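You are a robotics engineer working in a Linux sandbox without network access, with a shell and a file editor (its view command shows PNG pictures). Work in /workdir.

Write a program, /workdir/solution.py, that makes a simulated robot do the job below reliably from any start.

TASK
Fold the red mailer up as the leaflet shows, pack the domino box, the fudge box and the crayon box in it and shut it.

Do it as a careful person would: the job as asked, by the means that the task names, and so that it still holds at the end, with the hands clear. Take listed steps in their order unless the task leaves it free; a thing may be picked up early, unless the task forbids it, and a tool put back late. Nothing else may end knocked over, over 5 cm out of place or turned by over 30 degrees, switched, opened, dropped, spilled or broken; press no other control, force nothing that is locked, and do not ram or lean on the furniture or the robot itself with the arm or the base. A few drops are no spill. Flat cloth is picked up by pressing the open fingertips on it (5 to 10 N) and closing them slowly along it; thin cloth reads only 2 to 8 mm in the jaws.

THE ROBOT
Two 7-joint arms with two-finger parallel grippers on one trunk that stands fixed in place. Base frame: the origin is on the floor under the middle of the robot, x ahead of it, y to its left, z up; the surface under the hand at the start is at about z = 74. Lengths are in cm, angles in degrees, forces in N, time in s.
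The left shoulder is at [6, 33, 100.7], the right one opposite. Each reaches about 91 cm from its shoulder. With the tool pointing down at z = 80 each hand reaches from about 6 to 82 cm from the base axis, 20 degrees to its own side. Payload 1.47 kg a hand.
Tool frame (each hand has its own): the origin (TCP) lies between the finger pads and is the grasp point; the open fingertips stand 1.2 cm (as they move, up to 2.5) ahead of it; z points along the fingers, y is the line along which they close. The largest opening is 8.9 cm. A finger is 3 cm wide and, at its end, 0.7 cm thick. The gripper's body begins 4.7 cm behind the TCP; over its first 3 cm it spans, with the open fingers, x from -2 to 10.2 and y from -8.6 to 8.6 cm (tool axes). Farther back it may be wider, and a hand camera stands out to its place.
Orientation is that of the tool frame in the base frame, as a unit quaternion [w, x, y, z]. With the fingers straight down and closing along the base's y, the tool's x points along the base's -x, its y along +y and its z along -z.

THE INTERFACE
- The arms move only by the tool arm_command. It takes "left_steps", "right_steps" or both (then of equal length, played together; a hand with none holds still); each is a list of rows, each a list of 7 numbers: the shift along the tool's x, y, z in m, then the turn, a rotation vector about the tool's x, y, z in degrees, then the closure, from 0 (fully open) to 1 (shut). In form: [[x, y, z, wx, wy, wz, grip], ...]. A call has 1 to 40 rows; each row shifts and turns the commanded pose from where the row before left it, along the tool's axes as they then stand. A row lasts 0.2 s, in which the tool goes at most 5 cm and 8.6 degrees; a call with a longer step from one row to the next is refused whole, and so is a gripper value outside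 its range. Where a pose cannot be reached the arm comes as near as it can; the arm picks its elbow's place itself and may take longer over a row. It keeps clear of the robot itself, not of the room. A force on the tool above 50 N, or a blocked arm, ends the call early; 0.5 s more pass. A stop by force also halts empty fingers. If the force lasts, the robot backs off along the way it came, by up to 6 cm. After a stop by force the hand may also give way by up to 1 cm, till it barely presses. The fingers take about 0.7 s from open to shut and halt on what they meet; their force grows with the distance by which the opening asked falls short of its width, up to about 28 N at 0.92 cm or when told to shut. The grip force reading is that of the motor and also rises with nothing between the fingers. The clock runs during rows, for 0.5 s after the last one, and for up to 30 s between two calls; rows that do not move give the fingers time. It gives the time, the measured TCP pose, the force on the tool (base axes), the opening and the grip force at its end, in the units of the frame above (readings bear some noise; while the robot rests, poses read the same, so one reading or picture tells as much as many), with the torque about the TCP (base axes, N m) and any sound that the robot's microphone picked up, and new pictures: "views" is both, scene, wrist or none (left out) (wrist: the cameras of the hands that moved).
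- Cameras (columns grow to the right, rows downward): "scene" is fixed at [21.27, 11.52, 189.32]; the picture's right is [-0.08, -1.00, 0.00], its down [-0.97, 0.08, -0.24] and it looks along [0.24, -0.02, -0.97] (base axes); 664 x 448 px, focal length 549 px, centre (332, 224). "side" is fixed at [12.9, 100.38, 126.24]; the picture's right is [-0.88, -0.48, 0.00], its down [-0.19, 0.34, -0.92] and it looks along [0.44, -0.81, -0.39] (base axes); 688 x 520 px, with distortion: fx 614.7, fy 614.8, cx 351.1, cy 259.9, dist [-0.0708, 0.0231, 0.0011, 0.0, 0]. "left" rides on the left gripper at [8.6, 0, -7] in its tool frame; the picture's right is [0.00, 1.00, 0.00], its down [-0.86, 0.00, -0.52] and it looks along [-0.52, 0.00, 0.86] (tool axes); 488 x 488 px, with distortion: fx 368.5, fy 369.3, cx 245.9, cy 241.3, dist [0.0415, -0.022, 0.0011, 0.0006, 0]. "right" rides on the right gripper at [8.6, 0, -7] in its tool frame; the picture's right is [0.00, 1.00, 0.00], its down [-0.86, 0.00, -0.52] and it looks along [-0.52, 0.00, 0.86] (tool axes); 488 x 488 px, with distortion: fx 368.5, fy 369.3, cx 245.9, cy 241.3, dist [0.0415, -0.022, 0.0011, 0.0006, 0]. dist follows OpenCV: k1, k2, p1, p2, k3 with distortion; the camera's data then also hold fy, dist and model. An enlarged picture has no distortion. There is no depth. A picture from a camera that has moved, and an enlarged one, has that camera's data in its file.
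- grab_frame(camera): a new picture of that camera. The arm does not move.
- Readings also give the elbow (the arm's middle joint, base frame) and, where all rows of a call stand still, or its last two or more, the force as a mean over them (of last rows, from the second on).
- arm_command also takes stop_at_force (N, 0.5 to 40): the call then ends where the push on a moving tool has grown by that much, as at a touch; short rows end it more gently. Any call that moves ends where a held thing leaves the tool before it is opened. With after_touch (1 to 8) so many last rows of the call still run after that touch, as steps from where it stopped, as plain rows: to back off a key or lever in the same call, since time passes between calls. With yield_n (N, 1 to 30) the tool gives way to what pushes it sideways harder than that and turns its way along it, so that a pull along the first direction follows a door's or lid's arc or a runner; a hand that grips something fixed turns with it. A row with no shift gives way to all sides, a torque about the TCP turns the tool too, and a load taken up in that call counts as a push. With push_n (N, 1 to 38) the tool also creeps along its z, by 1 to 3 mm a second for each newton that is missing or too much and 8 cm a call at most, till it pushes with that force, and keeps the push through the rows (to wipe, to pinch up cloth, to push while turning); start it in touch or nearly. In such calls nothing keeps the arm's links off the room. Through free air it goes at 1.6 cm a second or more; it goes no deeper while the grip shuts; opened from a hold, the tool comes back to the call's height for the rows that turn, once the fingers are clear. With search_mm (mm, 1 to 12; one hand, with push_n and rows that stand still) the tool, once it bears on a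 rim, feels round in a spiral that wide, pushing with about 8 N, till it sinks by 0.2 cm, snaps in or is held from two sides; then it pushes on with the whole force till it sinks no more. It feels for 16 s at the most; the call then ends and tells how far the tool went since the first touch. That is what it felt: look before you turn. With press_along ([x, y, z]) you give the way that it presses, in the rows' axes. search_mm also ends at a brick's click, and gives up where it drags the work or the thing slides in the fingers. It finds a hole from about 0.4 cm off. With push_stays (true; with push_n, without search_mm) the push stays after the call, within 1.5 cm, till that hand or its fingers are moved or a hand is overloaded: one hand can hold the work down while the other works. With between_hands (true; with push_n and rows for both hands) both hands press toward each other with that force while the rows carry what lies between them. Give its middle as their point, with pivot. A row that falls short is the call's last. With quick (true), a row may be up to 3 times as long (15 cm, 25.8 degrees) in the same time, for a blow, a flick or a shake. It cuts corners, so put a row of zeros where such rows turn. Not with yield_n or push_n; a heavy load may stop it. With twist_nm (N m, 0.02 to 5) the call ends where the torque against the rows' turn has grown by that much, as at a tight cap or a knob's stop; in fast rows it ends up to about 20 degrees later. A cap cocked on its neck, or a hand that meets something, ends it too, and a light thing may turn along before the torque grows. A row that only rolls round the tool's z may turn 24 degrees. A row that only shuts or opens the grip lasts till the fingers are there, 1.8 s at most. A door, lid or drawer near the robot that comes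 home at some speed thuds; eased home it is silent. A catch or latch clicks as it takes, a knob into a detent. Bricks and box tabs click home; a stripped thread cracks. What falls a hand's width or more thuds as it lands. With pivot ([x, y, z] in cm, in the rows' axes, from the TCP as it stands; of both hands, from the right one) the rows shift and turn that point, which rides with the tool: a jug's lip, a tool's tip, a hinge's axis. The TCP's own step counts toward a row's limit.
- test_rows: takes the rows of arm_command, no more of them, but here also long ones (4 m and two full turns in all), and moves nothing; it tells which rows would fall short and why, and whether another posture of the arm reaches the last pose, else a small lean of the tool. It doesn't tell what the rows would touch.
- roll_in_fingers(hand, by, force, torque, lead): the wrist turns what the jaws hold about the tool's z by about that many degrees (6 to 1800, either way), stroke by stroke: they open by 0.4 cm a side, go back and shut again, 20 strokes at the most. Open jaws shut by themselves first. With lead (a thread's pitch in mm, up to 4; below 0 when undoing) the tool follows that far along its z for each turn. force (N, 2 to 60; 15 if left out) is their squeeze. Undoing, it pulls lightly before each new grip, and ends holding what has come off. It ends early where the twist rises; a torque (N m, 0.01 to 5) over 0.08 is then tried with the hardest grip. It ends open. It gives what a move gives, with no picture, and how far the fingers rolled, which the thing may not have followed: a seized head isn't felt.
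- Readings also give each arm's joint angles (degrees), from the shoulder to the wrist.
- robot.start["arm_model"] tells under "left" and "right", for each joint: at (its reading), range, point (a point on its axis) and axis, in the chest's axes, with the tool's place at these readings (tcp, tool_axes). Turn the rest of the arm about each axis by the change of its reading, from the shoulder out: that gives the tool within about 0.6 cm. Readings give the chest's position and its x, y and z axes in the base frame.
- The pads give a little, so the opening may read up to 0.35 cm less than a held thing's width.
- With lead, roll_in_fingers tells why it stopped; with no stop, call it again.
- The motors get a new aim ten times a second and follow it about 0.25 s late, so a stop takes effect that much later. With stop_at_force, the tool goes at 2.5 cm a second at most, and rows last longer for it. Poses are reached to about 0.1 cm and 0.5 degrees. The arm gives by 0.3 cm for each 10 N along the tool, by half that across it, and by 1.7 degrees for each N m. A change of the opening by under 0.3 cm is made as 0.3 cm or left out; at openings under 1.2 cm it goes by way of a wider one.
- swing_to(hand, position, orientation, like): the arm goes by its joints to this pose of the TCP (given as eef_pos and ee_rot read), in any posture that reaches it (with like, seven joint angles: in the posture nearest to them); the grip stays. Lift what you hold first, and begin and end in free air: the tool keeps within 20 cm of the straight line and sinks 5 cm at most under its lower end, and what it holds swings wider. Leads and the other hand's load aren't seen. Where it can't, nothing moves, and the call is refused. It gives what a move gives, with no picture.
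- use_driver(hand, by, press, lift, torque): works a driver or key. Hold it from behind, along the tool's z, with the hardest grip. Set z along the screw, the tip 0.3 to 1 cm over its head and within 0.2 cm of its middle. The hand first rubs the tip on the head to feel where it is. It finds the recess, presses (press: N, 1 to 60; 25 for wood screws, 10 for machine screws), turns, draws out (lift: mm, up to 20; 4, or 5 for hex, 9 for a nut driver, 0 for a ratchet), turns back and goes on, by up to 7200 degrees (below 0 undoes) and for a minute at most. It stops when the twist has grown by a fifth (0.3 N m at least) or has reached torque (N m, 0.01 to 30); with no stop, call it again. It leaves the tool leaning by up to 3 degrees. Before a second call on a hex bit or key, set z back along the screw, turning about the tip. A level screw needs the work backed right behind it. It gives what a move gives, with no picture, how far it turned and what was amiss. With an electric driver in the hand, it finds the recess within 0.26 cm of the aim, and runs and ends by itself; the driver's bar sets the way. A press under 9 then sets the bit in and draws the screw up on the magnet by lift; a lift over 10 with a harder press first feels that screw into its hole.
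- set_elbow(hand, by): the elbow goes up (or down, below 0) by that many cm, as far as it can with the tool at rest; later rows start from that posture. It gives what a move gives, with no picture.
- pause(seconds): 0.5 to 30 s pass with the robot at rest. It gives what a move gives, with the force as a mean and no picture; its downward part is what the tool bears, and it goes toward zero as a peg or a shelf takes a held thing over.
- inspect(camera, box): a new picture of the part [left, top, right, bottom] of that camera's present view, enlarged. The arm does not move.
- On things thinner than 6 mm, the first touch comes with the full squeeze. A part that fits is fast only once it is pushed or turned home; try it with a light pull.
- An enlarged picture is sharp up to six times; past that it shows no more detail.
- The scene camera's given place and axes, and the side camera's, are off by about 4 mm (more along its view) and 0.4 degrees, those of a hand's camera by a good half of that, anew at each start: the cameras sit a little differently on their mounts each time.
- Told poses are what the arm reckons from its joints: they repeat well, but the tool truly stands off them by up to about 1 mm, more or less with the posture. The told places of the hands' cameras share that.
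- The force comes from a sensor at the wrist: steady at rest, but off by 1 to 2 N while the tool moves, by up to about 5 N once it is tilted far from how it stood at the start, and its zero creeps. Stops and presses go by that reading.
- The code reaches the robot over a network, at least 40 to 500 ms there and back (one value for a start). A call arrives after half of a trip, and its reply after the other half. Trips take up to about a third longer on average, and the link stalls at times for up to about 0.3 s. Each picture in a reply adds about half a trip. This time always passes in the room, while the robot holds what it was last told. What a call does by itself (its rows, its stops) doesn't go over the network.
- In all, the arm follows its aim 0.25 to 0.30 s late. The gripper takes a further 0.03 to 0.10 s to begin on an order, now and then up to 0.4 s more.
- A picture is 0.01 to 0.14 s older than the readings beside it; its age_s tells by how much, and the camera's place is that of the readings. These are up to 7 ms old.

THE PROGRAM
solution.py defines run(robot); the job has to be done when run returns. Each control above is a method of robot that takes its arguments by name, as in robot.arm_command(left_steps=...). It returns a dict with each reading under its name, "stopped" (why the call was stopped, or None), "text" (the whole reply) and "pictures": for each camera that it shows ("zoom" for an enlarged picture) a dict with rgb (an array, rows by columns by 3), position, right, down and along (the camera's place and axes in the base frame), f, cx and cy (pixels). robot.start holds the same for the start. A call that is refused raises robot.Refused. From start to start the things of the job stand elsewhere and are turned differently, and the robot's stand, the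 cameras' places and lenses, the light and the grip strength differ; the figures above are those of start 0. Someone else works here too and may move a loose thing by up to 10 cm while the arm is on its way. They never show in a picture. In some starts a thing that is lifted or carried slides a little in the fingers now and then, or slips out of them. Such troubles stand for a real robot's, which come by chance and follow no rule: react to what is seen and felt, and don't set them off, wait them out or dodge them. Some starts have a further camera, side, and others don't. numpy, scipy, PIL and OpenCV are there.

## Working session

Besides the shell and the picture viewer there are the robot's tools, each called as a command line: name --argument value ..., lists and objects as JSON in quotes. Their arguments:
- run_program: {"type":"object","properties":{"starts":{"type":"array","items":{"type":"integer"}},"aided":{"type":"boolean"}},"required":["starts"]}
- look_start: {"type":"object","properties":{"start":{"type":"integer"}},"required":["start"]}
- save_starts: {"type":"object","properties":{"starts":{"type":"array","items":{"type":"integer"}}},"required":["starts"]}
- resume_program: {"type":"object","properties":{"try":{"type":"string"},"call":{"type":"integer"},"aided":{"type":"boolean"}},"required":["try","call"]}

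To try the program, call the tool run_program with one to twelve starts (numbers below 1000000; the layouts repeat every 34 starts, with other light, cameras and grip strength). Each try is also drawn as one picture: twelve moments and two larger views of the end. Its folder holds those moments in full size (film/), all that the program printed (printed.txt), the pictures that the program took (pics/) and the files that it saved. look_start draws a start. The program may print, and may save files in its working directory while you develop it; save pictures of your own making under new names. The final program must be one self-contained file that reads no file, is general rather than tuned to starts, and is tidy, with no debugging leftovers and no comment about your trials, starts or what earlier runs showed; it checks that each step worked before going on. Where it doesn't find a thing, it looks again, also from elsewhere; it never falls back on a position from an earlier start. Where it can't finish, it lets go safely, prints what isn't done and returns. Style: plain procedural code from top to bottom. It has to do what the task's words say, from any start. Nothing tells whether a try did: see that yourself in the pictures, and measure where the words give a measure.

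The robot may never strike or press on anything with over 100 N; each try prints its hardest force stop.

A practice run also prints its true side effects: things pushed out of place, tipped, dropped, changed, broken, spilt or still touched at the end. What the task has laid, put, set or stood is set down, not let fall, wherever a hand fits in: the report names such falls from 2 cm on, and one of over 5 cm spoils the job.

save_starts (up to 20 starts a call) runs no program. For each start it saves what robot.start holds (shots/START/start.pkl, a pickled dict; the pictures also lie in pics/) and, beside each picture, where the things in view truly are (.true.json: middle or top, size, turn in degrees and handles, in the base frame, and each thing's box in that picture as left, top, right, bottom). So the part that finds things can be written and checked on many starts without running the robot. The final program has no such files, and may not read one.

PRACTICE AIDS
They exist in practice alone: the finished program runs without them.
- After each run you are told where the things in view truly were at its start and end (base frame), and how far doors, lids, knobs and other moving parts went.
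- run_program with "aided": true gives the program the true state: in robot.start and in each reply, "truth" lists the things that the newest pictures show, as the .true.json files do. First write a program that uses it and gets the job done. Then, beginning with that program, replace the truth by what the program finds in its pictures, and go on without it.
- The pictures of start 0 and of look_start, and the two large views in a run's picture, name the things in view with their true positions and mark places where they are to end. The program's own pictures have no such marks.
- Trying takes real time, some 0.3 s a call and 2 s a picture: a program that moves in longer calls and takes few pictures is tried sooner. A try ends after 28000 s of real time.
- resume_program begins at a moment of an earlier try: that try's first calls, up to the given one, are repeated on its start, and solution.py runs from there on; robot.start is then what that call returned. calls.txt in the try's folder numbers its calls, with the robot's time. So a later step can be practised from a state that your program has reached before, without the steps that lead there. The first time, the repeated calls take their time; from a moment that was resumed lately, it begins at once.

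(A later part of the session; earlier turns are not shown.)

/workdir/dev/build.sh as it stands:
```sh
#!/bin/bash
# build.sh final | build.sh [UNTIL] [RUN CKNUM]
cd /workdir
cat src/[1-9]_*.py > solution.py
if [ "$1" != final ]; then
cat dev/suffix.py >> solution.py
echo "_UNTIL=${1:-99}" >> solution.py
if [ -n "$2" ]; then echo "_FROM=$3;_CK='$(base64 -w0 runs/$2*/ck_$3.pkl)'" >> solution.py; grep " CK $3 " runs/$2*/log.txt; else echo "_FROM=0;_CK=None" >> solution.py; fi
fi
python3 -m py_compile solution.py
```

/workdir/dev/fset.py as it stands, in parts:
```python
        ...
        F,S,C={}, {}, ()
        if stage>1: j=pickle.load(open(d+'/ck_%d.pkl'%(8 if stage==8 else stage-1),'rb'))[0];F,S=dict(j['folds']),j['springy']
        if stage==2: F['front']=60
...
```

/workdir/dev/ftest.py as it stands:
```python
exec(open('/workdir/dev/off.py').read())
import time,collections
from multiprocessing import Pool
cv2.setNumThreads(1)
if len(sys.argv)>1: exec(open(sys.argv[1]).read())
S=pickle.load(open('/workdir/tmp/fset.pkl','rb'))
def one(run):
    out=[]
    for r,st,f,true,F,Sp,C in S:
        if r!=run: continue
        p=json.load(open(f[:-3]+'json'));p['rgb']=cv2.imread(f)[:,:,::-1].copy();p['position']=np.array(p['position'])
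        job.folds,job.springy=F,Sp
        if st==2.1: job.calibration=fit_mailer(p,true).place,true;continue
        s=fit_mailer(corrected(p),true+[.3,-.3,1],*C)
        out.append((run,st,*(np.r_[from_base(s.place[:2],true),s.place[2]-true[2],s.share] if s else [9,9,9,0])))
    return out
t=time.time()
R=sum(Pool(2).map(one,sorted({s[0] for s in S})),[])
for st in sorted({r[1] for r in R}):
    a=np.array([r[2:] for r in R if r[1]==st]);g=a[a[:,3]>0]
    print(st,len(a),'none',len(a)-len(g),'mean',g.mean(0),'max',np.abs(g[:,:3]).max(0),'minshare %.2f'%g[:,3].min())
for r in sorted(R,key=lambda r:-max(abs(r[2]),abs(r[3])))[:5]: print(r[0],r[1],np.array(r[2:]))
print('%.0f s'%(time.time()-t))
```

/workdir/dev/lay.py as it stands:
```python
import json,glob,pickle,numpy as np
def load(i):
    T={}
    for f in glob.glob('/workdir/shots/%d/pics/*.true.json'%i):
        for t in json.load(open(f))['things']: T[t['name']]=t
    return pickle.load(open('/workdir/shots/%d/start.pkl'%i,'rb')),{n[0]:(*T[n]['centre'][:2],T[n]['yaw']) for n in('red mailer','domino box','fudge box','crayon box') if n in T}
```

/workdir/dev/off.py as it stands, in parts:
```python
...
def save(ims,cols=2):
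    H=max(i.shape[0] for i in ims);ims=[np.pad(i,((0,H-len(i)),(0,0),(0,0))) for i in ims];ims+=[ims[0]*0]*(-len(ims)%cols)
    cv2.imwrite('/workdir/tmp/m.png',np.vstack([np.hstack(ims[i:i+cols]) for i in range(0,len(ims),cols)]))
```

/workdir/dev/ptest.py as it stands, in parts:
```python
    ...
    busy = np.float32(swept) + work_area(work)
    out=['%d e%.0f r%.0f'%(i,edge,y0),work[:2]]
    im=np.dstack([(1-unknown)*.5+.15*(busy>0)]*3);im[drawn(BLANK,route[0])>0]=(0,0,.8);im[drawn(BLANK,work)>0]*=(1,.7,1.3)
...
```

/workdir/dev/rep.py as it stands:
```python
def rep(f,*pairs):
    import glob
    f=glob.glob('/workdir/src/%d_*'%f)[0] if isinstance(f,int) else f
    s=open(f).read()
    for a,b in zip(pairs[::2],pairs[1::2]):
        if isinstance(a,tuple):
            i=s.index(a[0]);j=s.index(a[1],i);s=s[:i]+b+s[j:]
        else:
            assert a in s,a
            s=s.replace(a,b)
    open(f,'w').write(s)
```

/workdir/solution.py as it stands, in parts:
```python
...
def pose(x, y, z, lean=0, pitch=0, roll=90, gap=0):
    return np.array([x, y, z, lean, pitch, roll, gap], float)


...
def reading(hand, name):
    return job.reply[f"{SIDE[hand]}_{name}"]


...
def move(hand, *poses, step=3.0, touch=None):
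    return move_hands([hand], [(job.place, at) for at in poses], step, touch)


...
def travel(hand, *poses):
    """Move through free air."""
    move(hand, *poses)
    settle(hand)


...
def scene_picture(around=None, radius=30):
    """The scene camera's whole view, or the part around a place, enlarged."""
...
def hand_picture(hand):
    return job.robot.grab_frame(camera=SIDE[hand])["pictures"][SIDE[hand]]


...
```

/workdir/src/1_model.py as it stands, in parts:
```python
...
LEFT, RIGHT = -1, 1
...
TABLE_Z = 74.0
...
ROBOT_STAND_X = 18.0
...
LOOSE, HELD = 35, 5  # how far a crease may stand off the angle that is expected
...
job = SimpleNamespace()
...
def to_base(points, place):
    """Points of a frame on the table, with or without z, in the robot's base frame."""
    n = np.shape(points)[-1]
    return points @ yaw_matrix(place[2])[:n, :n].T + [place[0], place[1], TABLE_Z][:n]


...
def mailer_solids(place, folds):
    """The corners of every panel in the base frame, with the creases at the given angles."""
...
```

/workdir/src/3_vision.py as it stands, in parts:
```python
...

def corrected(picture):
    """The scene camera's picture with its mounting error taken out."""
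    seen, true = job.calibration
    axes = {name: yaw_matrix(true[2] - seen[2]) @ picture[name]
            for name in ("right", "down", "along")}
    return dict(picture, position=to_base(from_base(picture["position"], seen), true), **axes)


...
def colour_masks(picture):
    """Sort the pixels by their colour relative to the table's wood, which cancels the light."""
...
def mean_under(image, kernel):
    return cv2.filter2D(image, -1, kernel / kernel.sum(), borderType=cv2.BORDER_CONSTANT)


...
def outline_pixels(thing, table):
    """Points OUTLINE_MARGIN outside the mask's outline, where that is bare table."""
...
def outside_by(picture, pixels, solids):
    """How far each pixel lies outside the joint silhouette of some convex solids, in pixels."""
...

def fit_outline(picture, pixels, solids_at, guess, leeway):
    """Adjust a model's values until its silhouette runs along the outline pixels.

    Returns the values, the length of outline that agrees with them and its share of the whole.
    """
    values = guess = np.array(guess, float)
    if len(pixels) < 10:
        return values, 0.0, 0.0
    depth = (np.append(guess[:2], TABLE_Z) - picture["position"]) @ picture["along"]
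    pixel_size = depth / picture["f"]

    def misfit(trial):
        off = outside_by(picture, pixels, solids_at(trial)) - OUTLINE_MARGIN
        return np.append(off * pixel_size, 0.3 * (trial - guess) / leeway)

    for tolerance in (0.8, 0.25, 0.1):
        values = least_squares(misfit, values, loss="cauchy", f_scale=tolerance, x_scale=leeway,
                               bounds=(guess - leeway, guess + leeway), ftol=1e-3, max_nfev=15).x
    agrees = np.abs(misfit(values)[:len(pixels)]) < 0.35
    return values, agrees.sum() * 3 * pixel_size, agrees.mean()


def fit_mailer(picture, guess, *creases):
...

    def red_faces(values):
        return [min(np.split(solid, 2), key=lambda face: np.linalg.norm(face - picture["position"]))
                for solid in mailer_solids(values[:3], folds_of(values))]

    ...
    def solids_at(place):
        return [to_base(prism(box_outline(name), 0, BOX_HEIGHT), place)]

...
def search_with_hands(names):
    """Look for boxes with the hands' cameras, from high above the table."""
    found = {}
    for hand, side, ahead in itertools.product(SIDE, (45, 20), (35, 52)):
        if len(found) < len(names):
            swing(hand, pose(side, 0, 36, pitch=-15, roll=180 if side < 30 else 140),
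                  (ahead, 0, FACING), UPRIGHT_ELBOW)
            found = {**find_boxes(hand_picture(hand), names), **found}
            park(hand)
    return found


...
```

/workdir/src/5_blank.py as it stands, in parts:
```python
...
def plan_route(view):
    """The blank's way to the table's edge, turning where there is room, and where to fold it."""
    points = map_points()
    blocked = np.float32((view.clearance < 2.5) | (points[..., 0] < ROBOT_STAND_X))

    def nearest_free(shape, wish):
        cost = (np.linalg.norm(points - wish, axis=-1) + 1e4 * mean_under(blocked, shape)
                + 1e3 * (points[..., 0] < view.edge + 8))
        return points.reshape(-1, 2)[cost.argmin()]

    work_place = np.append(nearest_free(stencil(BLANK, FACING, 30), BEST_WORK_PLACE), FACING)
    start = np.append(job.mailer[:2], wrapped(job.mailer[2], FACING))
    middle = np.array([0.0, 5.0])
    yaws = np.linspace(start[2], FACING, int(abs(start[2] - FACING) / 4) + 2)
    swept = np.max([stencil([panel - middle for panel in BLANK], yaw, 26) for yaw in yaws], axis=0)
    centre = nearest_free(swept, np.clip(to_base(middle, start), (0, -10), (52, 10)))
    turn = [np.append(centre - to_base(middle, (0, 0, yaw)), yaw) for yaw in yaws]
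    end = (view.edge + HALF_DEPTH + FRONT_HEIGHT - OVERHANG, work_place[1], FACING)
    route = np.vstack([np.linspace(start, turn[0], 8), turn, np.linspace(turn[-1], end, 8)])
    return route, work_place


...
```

```bash
cd /workdir && python3 - <<'EOF'
import sys; sys.path.insert(0,'dev')
from rep import rep
rep('dev/fset.py',"F,S=dict(j['folds']),j['springy']","F=dict(j['folds']);S={} if stage<4 else {'back':LOOSE} if stage==4 else {'back':HELD} if stage<8 else {'lid':LOOSE,'tuck':LOOSE}")
EOF
cat > tmp/v1.py <<'EOF'
GROW=float(sys.argv[2]);RAD=float(sys.argv[3])
def fit_mailer(picture, guess, *creases):
    creases = {**job.springy, **dict.fromkeys(creases, LOOSE)}
    def folds_of(values):
        return {**job.folds, **dict(zip(creases, values[3:]))}
    def solids(values):
        return mailer_solids(values[:3], folds_of(values))
    masks = colour_masks(picture)
    depth = (np.append(guess[:2], TABLE_Z) - picture["position"]) @ picture["along"]
    px = depth / picture["f"]
    red = cv2.morphologyEx(np.uint8(masks["red"]), cv2.MORPH_OPEN, np.ones((3,3),np.uint8))
    near = cv2.distanceTransform(1-red, cv2.DIST_L2, 5) < RAD / px
    thing = np.uint8(masks["red"] | near & masks["edges"])
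    k=cv2.getStructuringElement(cv2.MORPH_ELLIPSE,(5,5))
    thing = cv2.morphologyEx(thing, cv2.MORPH_CLOSE, k)
    thing = (cv2.distanceTransform(thing, cv2.DIST_L2, 5) > GROW) | (red>0)
    pixels = outline_pixels(thing, masks["table"])
    job.dbg=thing,pixels
    start = np.array([*guess, *(job.folds[name] for name in creases)])
    leeway = np.array([5, 5, 20, *creases.values()])
    best = fit_outline(picture, pixels, solids, start, leeway)
    for change in itertools.product(np.diag(leeway)[3:], (-0.3, 0.3)):
        if best[2] < 0.93:
            trial = fit_outline(picture, pixels, solids, start + np.multiply(*change), leeway)
            best = max(best, trial, key=lambda fit: fit[1])
    fitted, length, share = best
    if length < 15 or share < 0.6:
        return None
    return SimpleNamespace(place=fitted[:3], folds=folds_of(fitted), share=share)
EOF
export OMP_NUM_THREADS=1 OPENBLAS_NUM_THREADS=1; python3 dev/fset.py >/dev/null && python3 dev/ftest.py && python3 dev/ftest.py tmp/v1.py 2.1 0.7
```

```text
4.1 14 none 0 mean [-0.06  0.03 -0.12  0.99] max [0.18 0.13 0.44] minshare 0.98
5.1 13 none 0 mean [-0.    0.05 -0.03  0.98] max [0.32 0.17 0.62] minshare 0.87
6.1 12 none 0 mean [ 0.04  0.12 -0.07  0.97] max [0.24 0.2  1.46] minshare 0.90
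6.2 3 none 0 mean [-0.03  0.11  0.31  0.99] max [0.09 0.2  0.44] minshare 0.98
7.1 11 none 0 mean [0.13 0.15 0.17 0.97] max [0.31 0.38 0.61] minshare 0.90
7.2 11 none 1 mean [-0.09  0.12  0.05  0.89] max [0.32 0.38 0.57] minshare 0.67
8.1 10 none 0 mean [-0.04  0.13 -0.1   0.89] max [0.3  0.38 0.57] minshare 0.69
9.2 10 none 0 mean [-0.03  0.12 -0.13  0.89] max [0.29 0.34 0.57] minshare 0.72
10.1 10 none 0 mean [-0.    0.16  0.09  0.92] max [0.13 0.66 0.5 ] minshare 0.72
12.1 8 none 0 mean [-0.04  0.18 -0.03  0.89] max [0.18 0.68 0.45] minshare 0.71
055_start17 7.2 [9 9 9 0]
055_start26 12.1 [ 0.05  0.68 -0.2   0.71]
055_start26 10.1 [-0.02  0.66  0.5   0.72]
050_start26 12.1 [-0.17  0.56  0.04  0.81]
050_start26 10.1 [0.01 0.5  0.39 0.9 ]
30 s
4.1 14 none 0 mean [-0.03  0.02 -0.09  0.99] max [0.14 0.13 0.5 ] minshare 0.99
5.1 13 none 0 mean [ 0.02  0.06 -0.11  0.96] max [0.26 0.21 0.8 ] minshare 0.76
6.1 12 none 0 mean [0.09 0.07 0.01 0.97] max [0.29 0.14 0.49] minshare 0.88
6.2 3 none 0 mean [-0.01  0.08  0.2   1.  ] max [0.12 0.15 0.25] minshare 1.00
7.1 11 none 0 mean [0.06 0.08 0.16 0.99] max [0.2  0.29 0.88] minshare 0.96
7.2 11 none 0 mean [-0.    0.09  0.12  0.97] max [0.18 0.23 0.48] minshare 0.88
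8.1 10 none 0 mean [ 0.01  0.07 -0.1   0.95] max [0.17 0.18 0.55] minshare 0.92
9.2 10 none 0 mean [ 0.02  0.09 -0.08  0.94] max [0.18 0.3  0.53] minshare 0.91
10.1 10 none 0 mean [-0.01  0.06 -0.    0.94] max [0.17 0.23 0.31] minshare 0.91
12.1 8 none 0 mean [-0.02  0.05 -0.07  0.94] max [0.11 0.27 0.36] minshare 0.91
050_start26 9.2 [-0.04  0.3  -0.06  0.91]
055_start1 6.1 [0.29 0.06 0.33 0.94]
050_start26 7.1 [ 0.09  0.29 -0.34  1.  ]
055_start26 12.1 [-0.11  0.27 -0.36  0.91]
050_start1 5.1 [-0.26  0.01 -0.55  0.94]
19 s
```

```bash
cd /workdir && export OMP_NUM_THREADS=1 OPENBLAS_NUM_THREADS=1; for a in "1.5 0.7" "2.9 0.7" "2.1 0.5"; do echo $a; python3 dev/ftest.py tmp/v1.py $a | grep "^5.1\|^6.1\|^7.2\|^9.2\|^12.1" | cut -d' ' -f1,4-; done; python3 - <<'EOF'
exec(open('/workdir/dev/off.py').read())
sys.argv=['','','2.1','0.7'];exec(open('tmp/v1.py').read())
S=pickle.load(open('/workdir/tmp/fset.pkl','rb'));R=[]
for r,st,f,true,F,Sp,C in S:
    if st!=5.1 and (r,st)!=('055_start26',12.1): continue
    p=json.load(open(f[:-3]+'json'));p['rgb']=cv2.imread(f)[:,:,::-1].copy();p['position']=np.array(p['position'])
    job.folds,job.springy=F,Sp;s=fit_mailer(p,true,*C);im=p['rgb'][:,:,::-1].copy()
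    off=outside_by(p,job.dbg[1],mailer_solids(s.place,s.folds))-4
    for (x,y),o in zip(job.dbg[1],off): cv2.circle(im,(int(x),int(y)),1,(0,255,0) if abs(o)<3 else (255,0,0),-1)
    a,b=job.dbg[1].min(0).astype(int)-20,job.dbg[1].max(0).astype(int)+20
    im=im[max(0,a[1]):b[1],max(0,a[0]):b[0]]
    R.append((s.share*(st<6),r,cv2.resize(im,(480,480*im.shape[0]//im.shape[1]))))
R.sort(key=lambda r:r[0]);print([r[:2] for r in R[:3]]);save([r[2] for r in R[:2]])
EOF
```

```text
1.5 0.7
5.1 0 mean [0.11 0.03 0.06 0.95] max [0.29 0.26 0.9 ] minshare 0.76
6.1 0 mean [ 0.21 -0.01  0.12  0.97] max [0.47 0.14 0.74] minshare 0.87
7.2 0 mean [ 0.06 -0.01 -0.    0.98] max [0.25 0.21 0.87] minshare 0.91
9.2 0 mean [ 0.11 -0.02  0.04  0.96] max [0.31 0.16 0.63] minshare 0.93
12.1 0 mean [ 0.07 -0.07  0.07  0.96] max [0.22 0.22 0.52] minshare 0.93
2.9 0.7
5.1 0 mean [-0.    0.04 -0.07  0.96] max [0.28 0.16 0.59] minshare 0.74
6.1 0 mean [0.03 0.07 0.02 0.97] max [0.18 0.17 0.69] minshare 0.85
7.2 0 mean [-0.03  0.11  0.17  0.95] max [0.17 0.25 0.6 ] minshare 0.78
9.2 0 mean [-0.01  0.11 -0.03  0.93] max [0.13 0.31 0.62] minshare 0.88
12.1 0 mean [-0.04  0.08 -0.03  0.92] max [0.1  0.29 0.41] minshare 0.89
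2.1 0.5
5.1 0 mean [ 0.01  0.05 -0.07  0.98] max [0.34 0.15 0.63] minshare 0.88
6.1 0 mean [ 0.09  0.09 -0.02  0.98] max [0.33 0.19 0.52] minshare 0.81
7.2 0 mean [-0.01  0.14  0.12  0.94] max [0.17 0.36 0.49] minshare 0.77
9.2 0 mean [ 0.01  0.12 -0.11  0.93] max [0.16 0.38 0.56] minshare 0.86
12.1 0 mean [-0.02  0.12 -0.06  0.93] max [0.1  0.35 0.33] minshare 0.89
[(np.float64(0.0), '055_start26'), (np.float64(0.6561264822134387), '049_start24'), (np.float64(0.8705882352941177), '050_start24')]
```

View /workdir/tmp/m.png

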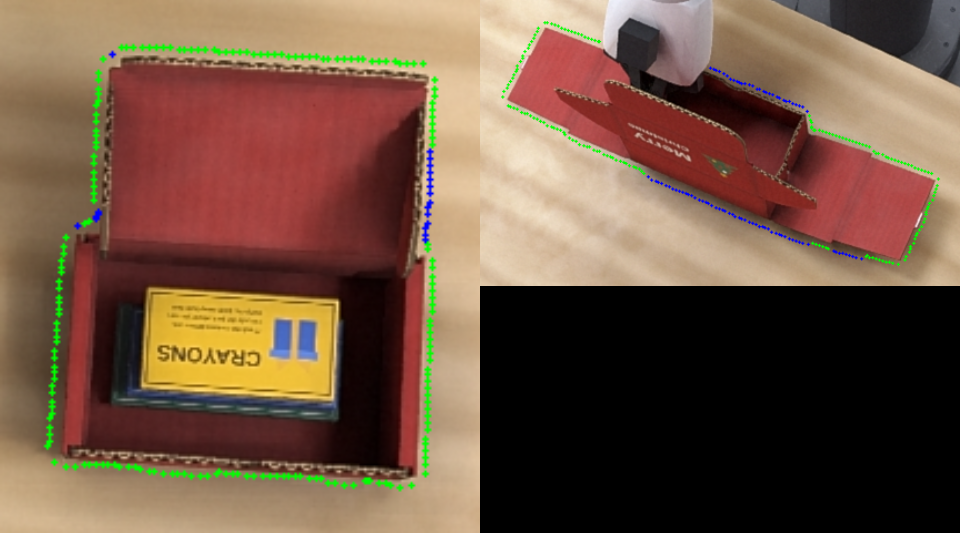

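```bash
cd /workdir && python3 - <<'EOF'
import sys; sys.path.insert(0,'dev')
from rep import rep
rep(3, '''    depth = (np.append(guess[:2], TABLE_Z) - picture["position"]) @ picture["along"]
    pixel_size = depth / picture["f"]
''','''    pixel_size = pixel_size_at(picture, guess)
''', 'def corrected(picture):', '''def pixel_size_at(picture, place):
    return (np.append(place[:2], TABLE_Z) - picture["position"]) @ picture["along"] / picture["f"]


def corrected(picture):''',
('    def red_faces(values):','    start = np.array([*guess'), '''    def solids_at(values):
        return mailer_solids(values[:3], folds_of(values))

    masks = colour_masks(picture)
    pixels = outline_pixels(card_mask(masks, pixel_size_at(picture, guess)), masks["table"])
''', 'red_faces','solids_at',
'def fit_mailer(', '''def card_mask(masks, pixel_size):
    """The mailer's red faces together with its cut edges, which are brown and full of contrast."""
    red = cv2.morphologyEx(np.uint8(masks["red"]), cv2.MORPH_OPEN, np.ones((3, 3), np.uint8))
    beside = cv2.distanceTransform(1 - red, cv2.DIST_L2, 5) * pixel_size < 0.7
    card = cv2.morphologyEx(red | (beside & masks["edges"]), cv2.MORPH_CLOSE,
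                            cv2.getStructuringElement(cv2.MORPH_ELLIPSE, (5, 5)))
    return (red > 0) | (cv2.distanceTransform(card, cv2.DIST_L2, 5) > 2.3)


def fit_mailer(''')
rep(5, ('    blocked = np.float32((view.clearance','    work_place = '), '''    blocked = np.float32((view.clearance < 2.5)
                         | (points[..., 0] < max(ROBOT_STAND_X, view.edge - MOST_OVERHANG)))

    def nearest_free(shape, wish):
        cost = np.linalg.norm(points - wish, axis=-1) + 1e4 * mean_under(blocked, shape)
        return points.reshape(-1, 2)[cost.argmin()]

''')
rep(1, 'UPRIGHT_ELBOW', "MOST_OVERHANG = 4.4  # a flap that is wholly off the table droops and catches on the edge\nUPRIGHT_ELBOW")
rep('dev/ptest.py','13:39.5','13:44.8',"work[:2]]","work[:2],to_base(np.array([0,5.]),route[9])]")
EOF
export OMP_NUM_THREADS=1 OPENBLAS_NUM_THREADS=1; python3 dev/ptest.py | sed -E 's/ [dfc]W? h.*//; s/ r-?[0-9]+//; s/ +/ /g; s/\.//g' | paste - - -; python3 dev/ftest.py | tail -6; cat dev/vtest.py | head -30; grep -h "fold_ears:9[0-9][0-9] |r\[[3-6]" runs/0{49,50,55}*/log.txt | grep rbe | sed -E 's/.*\|r//; s/ +/ /g'
```

```text
0 e24 [47 0] [44 5] L5,5 L5,5	1 e24 [47 0] [44 6] L5,5	2 e38 [47 0] [54 10] L5,5
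3 e39 [47 0] [56 10] L5,5	4 e29 [41 0] [ 50 -20] L5,5 L5,5	5 e34 [47 0] [55 7] L5,5 L5,5
6 e30 [47 0] [50 3] L5,5	7 e39 [48 0] [ 54 -10] L5,5	8 e29 [47 0] [52 8] L5,5
9 e35 [47 0] [52 4] L5,5	10 e39 [48 0] [53 9] L5,5	11 e39 [47 0] [52 10] L5,5
12 e30 [47 0] [45 10] L5,5	13 e45 [53 0] [60 -2] L5,5	14 e35 [47 0] [52 10] L5,5
15 e25 [47 0] [50 6] L5,5	16 e29 [47 0] [49 10] L5,5	17 e25 [47 0] [46 2] L5,5 L5,5
18 e26 [47 0] [46 10] L5,5 L5,5	19 e30 [47 0] [52 7] L5,5	20 e30 [47 0] [46 6] L5,5
21 e34 [47 0] [54 10] L3,5	22 e30 [42 0] [ 50 -15] L-20,5 L5,5	23 e30 [47 0] [44 10] L5,5
24 e30 [47 0] [52 10] L5,5	25 e40 [48 0] [56 3] L5,5	26 e34 [47 0] [54 -5] L3,5 L5,5
27 e35 [47 0] [52 8] L5,5	28 e30 [47 0] [50 0] L5,5	29 e29 [47 0] [48 7] L5,5
30 e35 [47 0] [52 10] L5,5	31 e26 [47 -2] [48 -2] L5,5	32 e34 [47 0] [49 6] L5,5
33 e31 [47 0] [52 -0] L5,5		
050_start26 9.2 [-0.04  0.31  0.01  0.89]
050_start26 7.1 [ 0.1   0.3  -0.28  1.  ]
050_start1 5.1 [-0.28  0.02 -0.59  0.95]
055_start26 12.1 [-0.11  0.27 -0.4   0.9 ]
050_start26 8.1 [ 0.03  0.24 -0.15  0.93]
25 s
import sys,time;sys.path.insert(0,'dev')
from lay import load
for f in('1_model','2_motion','3_vision'): exec(open('src/%s.py'%f).read())
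np.set_printoptions(precision=1,suppress=True,linewidth=200)
class Fake:
    def __init__(s,d): s.p=d['pictures']['scene']
    def grab_frame(s,camera): return {'pictures':{'scene':s.p}}
    def inspect(s,camera,box): return {'pictures':{'zoom':s.p}}
ims=[];V={};search_with_hands=lambda n:{}
for i in range(34):
    d,T=load(i);job.robot=Fake(d);job.folds={};job.springy=[];job.scene_offset=np.zeros(3);t=time.time()
    try: v=survey(list(BOXES))
    except RuntimeError as e: print(i,e);continue
    V[i]=v
    e=v.mailer-T['r'];e[2]=wrapped(e[2])
    print(i,'%.1fs'%(time.time()-t),'edge %.1f'%v.edge,e,*[n[0]+str(np.r_[p[:2]-T[n[0]][:2]-e[:2],wrapped(2*(p[2]-T[n[0]][2]))/2]) for n,p in v.boxes.items()])
    m=from_above(job.scene,colour_masks(job.scene));im=np.dstack([m['table']*.6+m['blue']+m['glare'],m['table']*.6+m['green']+m['yellow']+m['glare'],m['table']*.6+m['red']+m['yellow']+m['glare']]).clip(0,1)*255
    im[v.clearance==0]=im[v.clearance==0]*.5+[70,0,40]
    ims.append(cv2.resize(np.uint8(im[::-1,::-1]),None,fx=.65,fy=.65,interpolation=cv2.INTER_AREA))
ims+=[ims[0]*0]*9
cv2.imwrite('tmp/m.png',np.vstack([np.hstack(ims[i*7:i*7+7]) for i in range(5)]))
import pickle;pickle.dump(V,open('tmp/surveys.pkl','wb'))
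```

```bash
cd /workdir && sed -i 's/MOST_OVERHANG = 4.4/MOST_OVERHANG = 5.5/' src/1_model.py && python3 dev/ptest.py | sed -E 's/ [dfc]W? h.*//; s/ r-?[0-9]+//; s/ +/ /g; s/\.//g' | grep "^4 \|^22 \|^13 \|-20,\|,-20"; for f in runs/0{49,50,55}*/log.txt; do grep -h "fold_ears" $f | grep "rbe" | head -1 | sed -E 's/.*\|r//; s/ +/ /g; s/.*g0.0//'; done | tr '\n' ';'
dev/build.sh 4 055_start27 3
cat >> solution.py <<'EOF'
def fold_ears(hand):
    back = [pose(*point, lean=65) for point in (
        (12.2, 8.7, 3.5), (12.1, 6, 3.5), (11.5, 4.2, 3.5), (10.1, 2.3, 3), (8.3, 1.6, 3))]
    travel(hand, pose(18, 0, 6, lean=65), pose(17, 8.7, 4, lean=65))
    for a,b in zip(back,back[1:]):
        for t in (.33,.67,1):
            move(hand, a+(b-a)*t, step=0.7)
            if np.linalg.norm(reading(hand,'wrist_force'))>15: hand_picture(RIGHT);scene_picture(job.place,18);_sys.exit()
    _sys.exit()
EOF
```

```text
4 e29 [41 0] [ 49 -18] L5,5 L5,5
13 e45 [52 0] [59 -2] L5,5
22 e30 [42 0] [ 50 -14] L3,5 L5,5
 F[ 0 -1 0] B58 rbe164; F[ 1 -1 1] M[-0.2 0.1] 0 t0 B59 rbe167; F[ 2 -1 0] M[0.1 0.2] -0 t0 B56 rbe168; F[-1 0 -1] B58 rbe165; F[ 0 -1 1] M[0.2 0.3] -0 t0 B59 rbe166; F[ 1 -1 0] M[0.1 0.2] 0 t0 B56 rbe167; F[ 0 -1 -1] B58 rbe166; F[ 1 -1 0] B59 rbe165; F[ 1 0 -1] M[0.4 0.3] -0 t0 B57 rbe163; F[ 0 -1 0] B59 rbe167; F[ 0 -1 0] B58 rbe167; F[ 0 0 -1] B55 rbe168; F[30 4 20] M[-4.6 -0.6] 12 t0 F93 B96 rbe27 rT2; F[ 1 -2 0] M[-0.2 0.1] 0 t0 B59 rbe167;128 CK 3 t 310.0
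```

resume_program --try "055_start27" --call 128 --aided true

```text
start 27: the program ran to its end; ended at 338 s after 19 calls; force stops 0; side effects: mailer front is still touched; mailer right back ear is still touched; picture: runs/056_start27/film.png
truly, at the start (base frame, cm): red mailer middle [55.9, 8.4, 74.1], turned -88.0 degrees; domino box middle [54.0, -32.3, 74.8], turned -5.0 degrees; red mailer inside top [56.3, 8.4, 74.3], turned -88.0 degrees; fudge box middle [66.6, 36.1, 74.8], turned -144.0 degrees; crayon box middle [71.4, -13.2, 74.8], turned -159.0 degrees; red mailer left front ear middle [46.9, 18.4, 74.1], turned to -0.0 degrees (shut 90.0, open 0.0); red mailer left wall top middle [55.4, 24.4, 74.1], turned to 0.0 degrees (shut 90.0, open 0.0); red mailer left outer wall middle [55.5, 20.4, 74.1], turned to -0.0 degrees (shut 90.0, open 0.0); red mailer front wall middle [47.1, 8.1, 74.1], turned to 0.0 degrees (shut 90.0, open 0.0); red mailer left inner wall middle [55.3, 28.3, 74.1], turned to 0.0 degrees (shut 90.0, open 0.0); red mailer right inner wall middle [56.4, -11.5, 74.1], turned to 0.0 degrees (shut 90.0, open 0.0); red mailer right front ear middle [47.5, -2.1, 74.1], turned to -0.0 degrees (shut 90.0, open 0.0); red mailer right wall top middle [56.3, -7.6, 74.1], turned to 0.0 degrees (shut 90.0, open 0.0); red mailer right outer wall middle [56.2, -3.6, 74.1], turned to -0.0 degrees (shut 90.0, open 0.0); red mailer left back ear middle [64.2, 18.9, 74.1], turned to 0.0 degrees (shut 90.0, open 0.0); red mailer back wall middle [64.7, 8.6, 74.1], turned to -0.0 degrees (shut 90.0, open 0.0)
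truly, at the end (base frame, cm): red mailer middle [47.2, 1.0, 74.2], turned -90.0 degrees; domino box middle [50.0, -40.1, 74.8], turned 90.0 degrees; red mailer inside top [47.6, 1.0, 74.4], turned -90.0 degrees; fudge box middle [66.6, 36.1, 74.8], turned -144.0 degrees; crayon box middle [60.5, -40.1, 74.8], turned -90.0 degrees; red mailer right back ear middle [50.9, -9.1, 77.6], turned to 24.0 degrees (shut 90.0, open 0.0); red mailer front wall middle [42.0, 1.0, 77.8], turned to 88.8 degrees (shut 90.0, open 0.0); red mailer right outer wall middle [47.2, -11.0, 74.2], turned to -2.0 degrees (shut 90.0, open 0.0); red mailer right wall top middle [47.2, -15.0, 74.1], turned to 1.9 degrees (shut 90.0, open 0.0); red mailer left front ear middle [42.0, 11.3, 77.6], turned to -0.3 degrees (shut 90.0, open 0.0); red mailer right inner wall middle [47.2, -18.9, 74.2], turned to 0.1 degrees (shut 90.0, open 0.0); red mailer right lid wing middle [50.2, -8.8, 86.3], turned to 0.1 degrees (shut 90.0, open 0.0); red mailer right front ear middle [42.0, -9.2, 77.8], turned to -0.3 degrees (shut 90.0, open 0.0); red mailer lid middle [50.2, 1.1, 86.3], turned to 0.9 degrees (shut 90.0, open 0.0); red mailer back wall middle [51.7, 1.0, 77.8], turned to 100.0 degrees (shut 90.0, open 0.0); red mailer left lid wing middle [50.2, 11.0, 86.1], turned to 0.0 degrees (shut 90.0, open 0.0)
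truly, parts that move: red mailer left front ear turns from 90 (shut) to 0 (open) degrees: -0 at the start, -0.4 to -0 on the way, -0.3 at the end; red mailer left wall top turns from 90 (shut) to 0 (open) degrees: 0 at the start, 0 to 0 on the way, 0 at the end; red mailer left outer wall turns from 90 (shut) to 0 (open) degrees: -0 at the start, -0 to 0.1 on the way, 0.1 at the end; red mailer front wall turns from 90 (shut) to 0 (open) degrees: 0 at the start, 0 to 88.8 on the way, 88.8 at the end; red mailer left inner wall turns from 90 (shut) to 0 (open) degrees: 0 at the start, 0 to 0 on the way, -0 at the end; red mailer right inner wall turns from 90 (shut) to 0 (open) degrees: 0 at the start, -0.1 to 0.2 on the way, 0.1 at the end; red mailer right front ear turns from 90 (shut) to 0 (open) degrees: -0 at the start, -0.4 to -0 on the way, -0.3 at the end; red mailer right wall top turns from 90 (shut) to 0 (open) degrees: 0 at the start, -0.1 to 1.9 on the way, 1.9 at the end
```

```bash
cd /workdir && python3 dev/sum.py 56 133-160
```

```text
## 056_start27 
133 stand_walls:1004 |r[15.2 -0. 8.] g0.0 F[1 -1 0] M[-0.2 -0.1] -0
134 fit [47.4 0.5 -90.3 66.8] len104 sh1.00 err[0.19, 0.12] -0.0
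135 fold_ears:1419 |r[17.1 8.7 4.] g0.0 F[1 -1 0] M[-0.2 -0.1] 0
136 fold_ears:1419 SW |r[17. 8.8 4.1] g0.0 F[1 -1 0] M[-0.2 -0.1] -0
137 fold_ears:1422 |r[12.2 7.8 3.5] g0.0 F[1 -1 -1] M[-0.3 -0.] 1 rbe5
138 fold_ears:1422 |r[12.1 6.9 3.6] g0.0 F[0 0 0] M[-0.2 -0.] 1 B74 rbe7
139 fold_ears:1422 |r[12.1 6. 3.6] g0.0 F[1 0 -1] M[-0.2 -0.] 1 B82 rbe9
140 fold_ears:1422 |r[12. 5.5 3.6] g0.0 F[2 0 -1] M[-0.2 -0.] 0 B88 rbe11
141 fold_ears:1422 |r[11.8 4.8 3.6] g0.0 F[2 1 0] M[-0.2 -0.] 0 B94 rbe13
142 fold_ears:1422 |r[11.7 4.3 3.6] g0.0 F[3 0 -1] M[-0.2 -0.] 0 t1 B96 rbe18
143 fold_ears:1422 |r[11.5 4. 3.5] g0.0 F[7 3 1] M[-0.3 -0.] 0 rbe22
144 fold_ears:1422 |r[11.4 3.7 3.5] g0.0 F[11 6 6] M[-0.4 -0.1] 0 B99
145 fold_ears:1422 |r[11.3 3.5 3.5] g0.0 F[15 8 8] M[-0.5 -0.2] 0 t1 rO-2 rT2
```

```bash
cd /workdir && python3 - <<'EOF'
import sys; sys.path.insert(0,'dev')
from rep import rep
rep(6, ('    end = [(5.1, 2.9','    move(hand, *back, step=0.7)'), '''    # The back ear is pushed at its foot, or it would drag the back wall past upright.
    upright = job.folds["back"] > 80
    back = [pose(x, y, z, 65, pitch) for x, y, z, pitch in (
        (12.2, 8.4, 2.2, 12), (12.1, 6, 2.2, 12), (11.5, 4.2, 2.2, 12), (10.1, 2.3, 2.4, 4),
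        (8.3, 1.6, 3, 0), (6.5, 1.8, 3, 0),
        (5.1, 2.9, 3, 0) if upright else (4.8, 3, 2.3, 0),
        (4.8, 3.8, 3, 0) if upright else (4.2, 4.1, 2, 0))]
    travel(hand, pose(18, 0, 6, lean=65), pose(17, 8.4, 4, lean=65))
''')
EOF
dev/build.sh 4 055_start27 3
cat >> solution.py <<'EOF'
_mv=move
def move(hand,*poses,**k):
    if len(poses)==8 and poses[0][3]==65:
        _mv(hand,poses[0],**k)
        for a,b in zip(poses[:4],poses[1:5]):
            for t in (.5,1): _mv(hand,a+(b-a)*t,**k)
        poses=poses[5:]
    return _mv(hand,*poses,**k)
EOF
```

```text
128 CK 3 t 310.0
```

resume_program --try "055_start27" --call 128 --aided true

```text
start 27: the program ran to its end; ended at 433 s after 53 calls; force stops 0; side effects: mailer front is still touched; mailer right front ear is still touched; mailer right back ear is still touched; picture: runs/057_start27/film.png
truly, at the start (base frame, cm): red mailer middle [55.9, 8.4, 74.1], turned -88.0 degrees; domino box middle [54.0, -32.3, 74.8], turned -5.0 degrees; red mailer inside top [56.3, 8.4, 74.3], turned -88.0 degrees; fudge box middle [66.6, 36.1, 74.8], turned -144.0 degrees; crayon box middle [71.4, -13.2, 74.8], turned -159.0 degrees; red mailer left front ear middle [46.9, 18.4, 74.1], turned to -0.0 degrees (shut 90.0, open 0.0); red mailer left wall top middle [55.4, 24.4, 74.1], turned to 0.0 degrees (shut 90.0, open 0.0); red mailer left outer wall middle [55.5, 20.4, 74.1], turned to -0.0 degrees (shut 90.0, open 0.0); red mailer front wall middle [47.1, 8.1, 74.1], turned to 0.0 degrees (shut 90.0, open 0.0); red mailer left inner wall middle [55.3, 28.3, 74.1], turned to 0.0 degrees (shut 90.0, open 0.0); red mailer right inner wall middle [56.4, -11.5, 74.1], turned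 to 0.0 degrees (shut 90.0, open 0.0); red mailer right front ear middle [47.5, -2.1, 74.1], turned to -0.0 degrees (shut 90.0, open 0.0); red mailer right wall top middle [56.3, -7.6, 74.1], turned to 0.0 degrees (shut 90.0, open 0.0); red mailer right outer wall middle [56.2, -3.6, 74.1], turned to -0.0 degrees (shut 90.0, open 0.0); red mailer left back ear middle [64.2, 18.9, 74.1], turned to 0.0 degrees (shut 90.0, open 0.0); red mailer back wall middle [64.7, 8.6, 74.1], turned to -0.0 degrees (shut 90.0, open 0.0)
truly, at the end (base frame, cm): red mailer middle [47.7, 0.6, 74.2], turned -91.0 degrees; domino box middle [50.0, -40.1, 74.8], turned 90.0 degrees; red mailer inside top [48.1, 0.6, 74.3], turned -91.0 degrees; fudge box middle [66.6, 36.1, 74.8], turned -144.0 degrees; crayon box middle [60.5, -40.1, 74.8], turned -90.0 degrees; red mailer right front ear middle [44.5, -7.4, 77.7], turned to 89.4 degrees (shut 90.0, open 0.0); red mailer right back ear middle [50.6, -7.5, 77.8], turned to 89.7 degrees (shut 90.0, open 0.0); red mailer right outer wall middle [47.5, -11.4, 74.2], turned to 0.3 degrees (shut 90.0, open 0.0); red mailer right wall top middle [47.4, -15.4, 74.2], turned to -0.1 degrees (shut 90.0, open 0.0); red mailer front wall middle [42.4, 0.6, 77.8], turned to 87.7 degrees (shut 90.0, open 0.0); red mailer right lid wing middle [53.3, -9.4, 86.3], turned to 0.1 degrees (shut 90.0, open 0.0); red mailer back wall middle [53.1, 0.5, 77.8], turned to 86.3 degrees (shut 90.0, open 0.0); red mailer left inner wall middle [48.0, 20.4, 74.2], turned to -0.0 degrees (shut 90.0, open 0.0); red mailer right inner wall middle [47.4, -19.3, 74.2], turned to 0.1 degrees (shut 90.0, open 0.0); red mailer left wall top middle [47.9, 16.5, 74.2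], turned to 0.0 degrees (shut 90.0, open 0.0); red mailer lid middle [53.5, 0.5, 86.4], turned to 1.4 degrees (shut 90.0, open 0.0)
truly, parts that move: red mailer left front ear turns from 90 (shut) to 0 (open) degrees: -0 at the start, -0.4 to 170.9 on the way, 89.5 at the end; red mailer left wall top turns from 90 (shut) to 0 (open) degrees: 0 at the start, 0 to 0 on the way, 0 at the end; red mailer left outer wall turns from 90 (shut) to 0 (open) degrees: -0 at the start, -0 to 0.1 on the way, 0 at the end; red mailer front wall turns from 90 (shut) to 0 (open) degrees: 0 at the start, 0 to 88.4 on the way, 87.7 at the end; red mailer left inner wall turns from 90 (shut) to 0 (open) degrees: 0 at the start, 0 to 0 on the way, -0 at the end; red mailer right inner wall turns from 90 (shut) to 0 (open) degrees: 0 at the start, 0 to 0.1 on the way, 0.1 at the end; red mailer right front ear turns from 90 (shut) to 0 (open) degrees: -0 at the start, -0.4 to 172 on the way, 89.4 at the end; red mailer right wall top turns from 90 (shut) to 0 (open) degrees: 0 at the start, -0.1 to 0 on the way, -0.1 at the end
```

```bash
cd /workdir && python3 dev/sum.py 57 138-200 | sed -E 's/ (fold_ears|stand_walls):[0-9]+//; s/ g0.0//'
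```

```text
## 057_start27 
138 |r[17. 8.4 4.] F[1 -1 0] M[-0.2 0.1] -0
139 |r[12.2 8.4 2.3] F[1 -1 0] M[-0.2 0.1] -0
140 |r[12.2 7.2 2.2] F[1 0 0] M[-0.2 0.1] -0 rbe4
141 |r[12.2 6. 2.3] F[2 0 -1] M[-0.2 0.1] -0 B75 rbe9
142 |r[11.8 5.1 2.3] F[2 0 -1] M[-0.2 0.1] -0 B84 rbe14
143 |r[11.6 4.3 2.3] F[2 0 0] M[-0.2 0.1] -0 B87 rbe26
144 |r[10.8 3.3 2.3] F[1 1 -1] M[-0.2 -0.] -0 rbe46
145 |r[10.2 2.3 2.5] F[2 0 0] M[-0.2 -0.] -0 rbe64
146 |r[9.2 2. 2.7] F[2 0 0] M[-0.2 -0.] -0 rbe80
147 |r[8.3 1.7 3.] F[2 -1 0] M[-0.2 -0.] -0 B82 rbe93
148 |r[4.2 4. 2.] F[1 -2 0] M[-0.2 0.1] 0 B57 rbe163
149 |r[13. 2. 4.] F[0 -1 0] M[-0.2 0.1] 0 rbe85
150 |r[20. -0. 10.] F[1 -1 0] M[-0.2 0.1] 0
151 fit [47.7 0.6 -89.8 58.] len117 sh0.99 err[0.14, 0.15] 0.2
152 |r[8. -3. 9.1] g3.0 F[1 0 -1] M[-0.1 -0.2] -0
153 |r[8. 0.7 3.2] g3.0 F[2 0 -1] M[-0.1 -0.2] -0
154 |r[8. 0.6 2.9] g3.0 F[2 0 1] M[-0.1 -0.2] -0 stopped in row 5 (right hand): the force on the tool changed by as much as was asked; the commanded pose
155 |r[8. 0.6 2.8] g3.0 F[2 0 7] M[-0.1 -0.2] -0
156 let_go:347 |l[2.4 -5.5 5.] g3.0 F[0 0 0] M[-0.1 -0.2] -0
157 let_go:348 |l[8.7 -5.7 11.3] g3.0 F[0 0 0] M[-0.1 -0.2] -0
158 let_go:348 SW |l[8.6 -5.7 11.1] g3.0 F[0 0 0] M[-0.1 -0.2] -0
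159 |l[3.6 22.6 10.4] F[0 0 0] M[-0.1 -0.2] -0
160 |l[3.5 7.6 20.1] F[1 0 0] M[-0.1 -0.2] -0 B86
161 pinch:335 |r[7.9 0.6 2.8] g0.4 F[1 1 5] rfe88 rbe88
162 pinch:336 |r[7.9 0.6 2.8] g0.4 F[2 0 7]
163 |l[18. 10.7 19.5] F[0 0 0] M[-0.1 -0.1] -1
164 |l[22. 0. 16.] F[0 0 0] M[-0. 0.] -1
165 fit [47.8 0.5 -90.8 88.3] len87 sh0.99 err[0.1, 0.11] 0.2
166 |l[12.8 -7.8 4.] F[0 0 0]
167 |l[5.5 -3.7 4.] F[1 1 0] M[-0.1 -0.2] -0 rfe89 lfe171 rbe89
168 |l[12. -1.9 4.] F[0 0 0] lfe90
169 |l[17. 8.4 3.9] F[0 0 0]
170 |l[12.1 8.4 2.2] F[0 -1 0] M[-0.1 -0.2] -0
171 |l[12.1 7.2 2.2] F[0 0 0] M[-0.1 -0.2] -0
172 |l[12.1 6. 2.2] F[0 1 0] M[-0.1 -0.2] 0 lbe5
173 |l[11.8 5.1 2.2] F[1 1 0] M[-0.1 -0.2] 0 lbe16
174 |l[11.4 4.2 2.1] F[1 1 0] M[-0.2 -0.2] 0 lbe28
175 |l[10.8 3.3 2.3] F[1 2 -1] M[-0.2 -0.2] 0 lbe47
176 |l[10.1 2.3 2.4] F[1 1 0] M[-0.1 -0.3] 0 lbe68
177 |l[9.2 1.9 2.7] F[1 0 0] M[-0.1 -0.2] 0 lbe85
178 |l[8.3 1.6 3.] F[2 0 0] M[-0.1 -0.2] 0 lbe100
179 |l[4.7 3.7 3.] F[1 -3 0] M[-0. -0.] -1 lbe172
180 |l[13. 2. 3.9] F[0 0 0] lbe91
181 |l[20. -0. 9.9] F[0 0 0]
181 CK 4 t 433.1
```

```bash
cd /workdir; dev/build.sh
```

```text
(no output)
```

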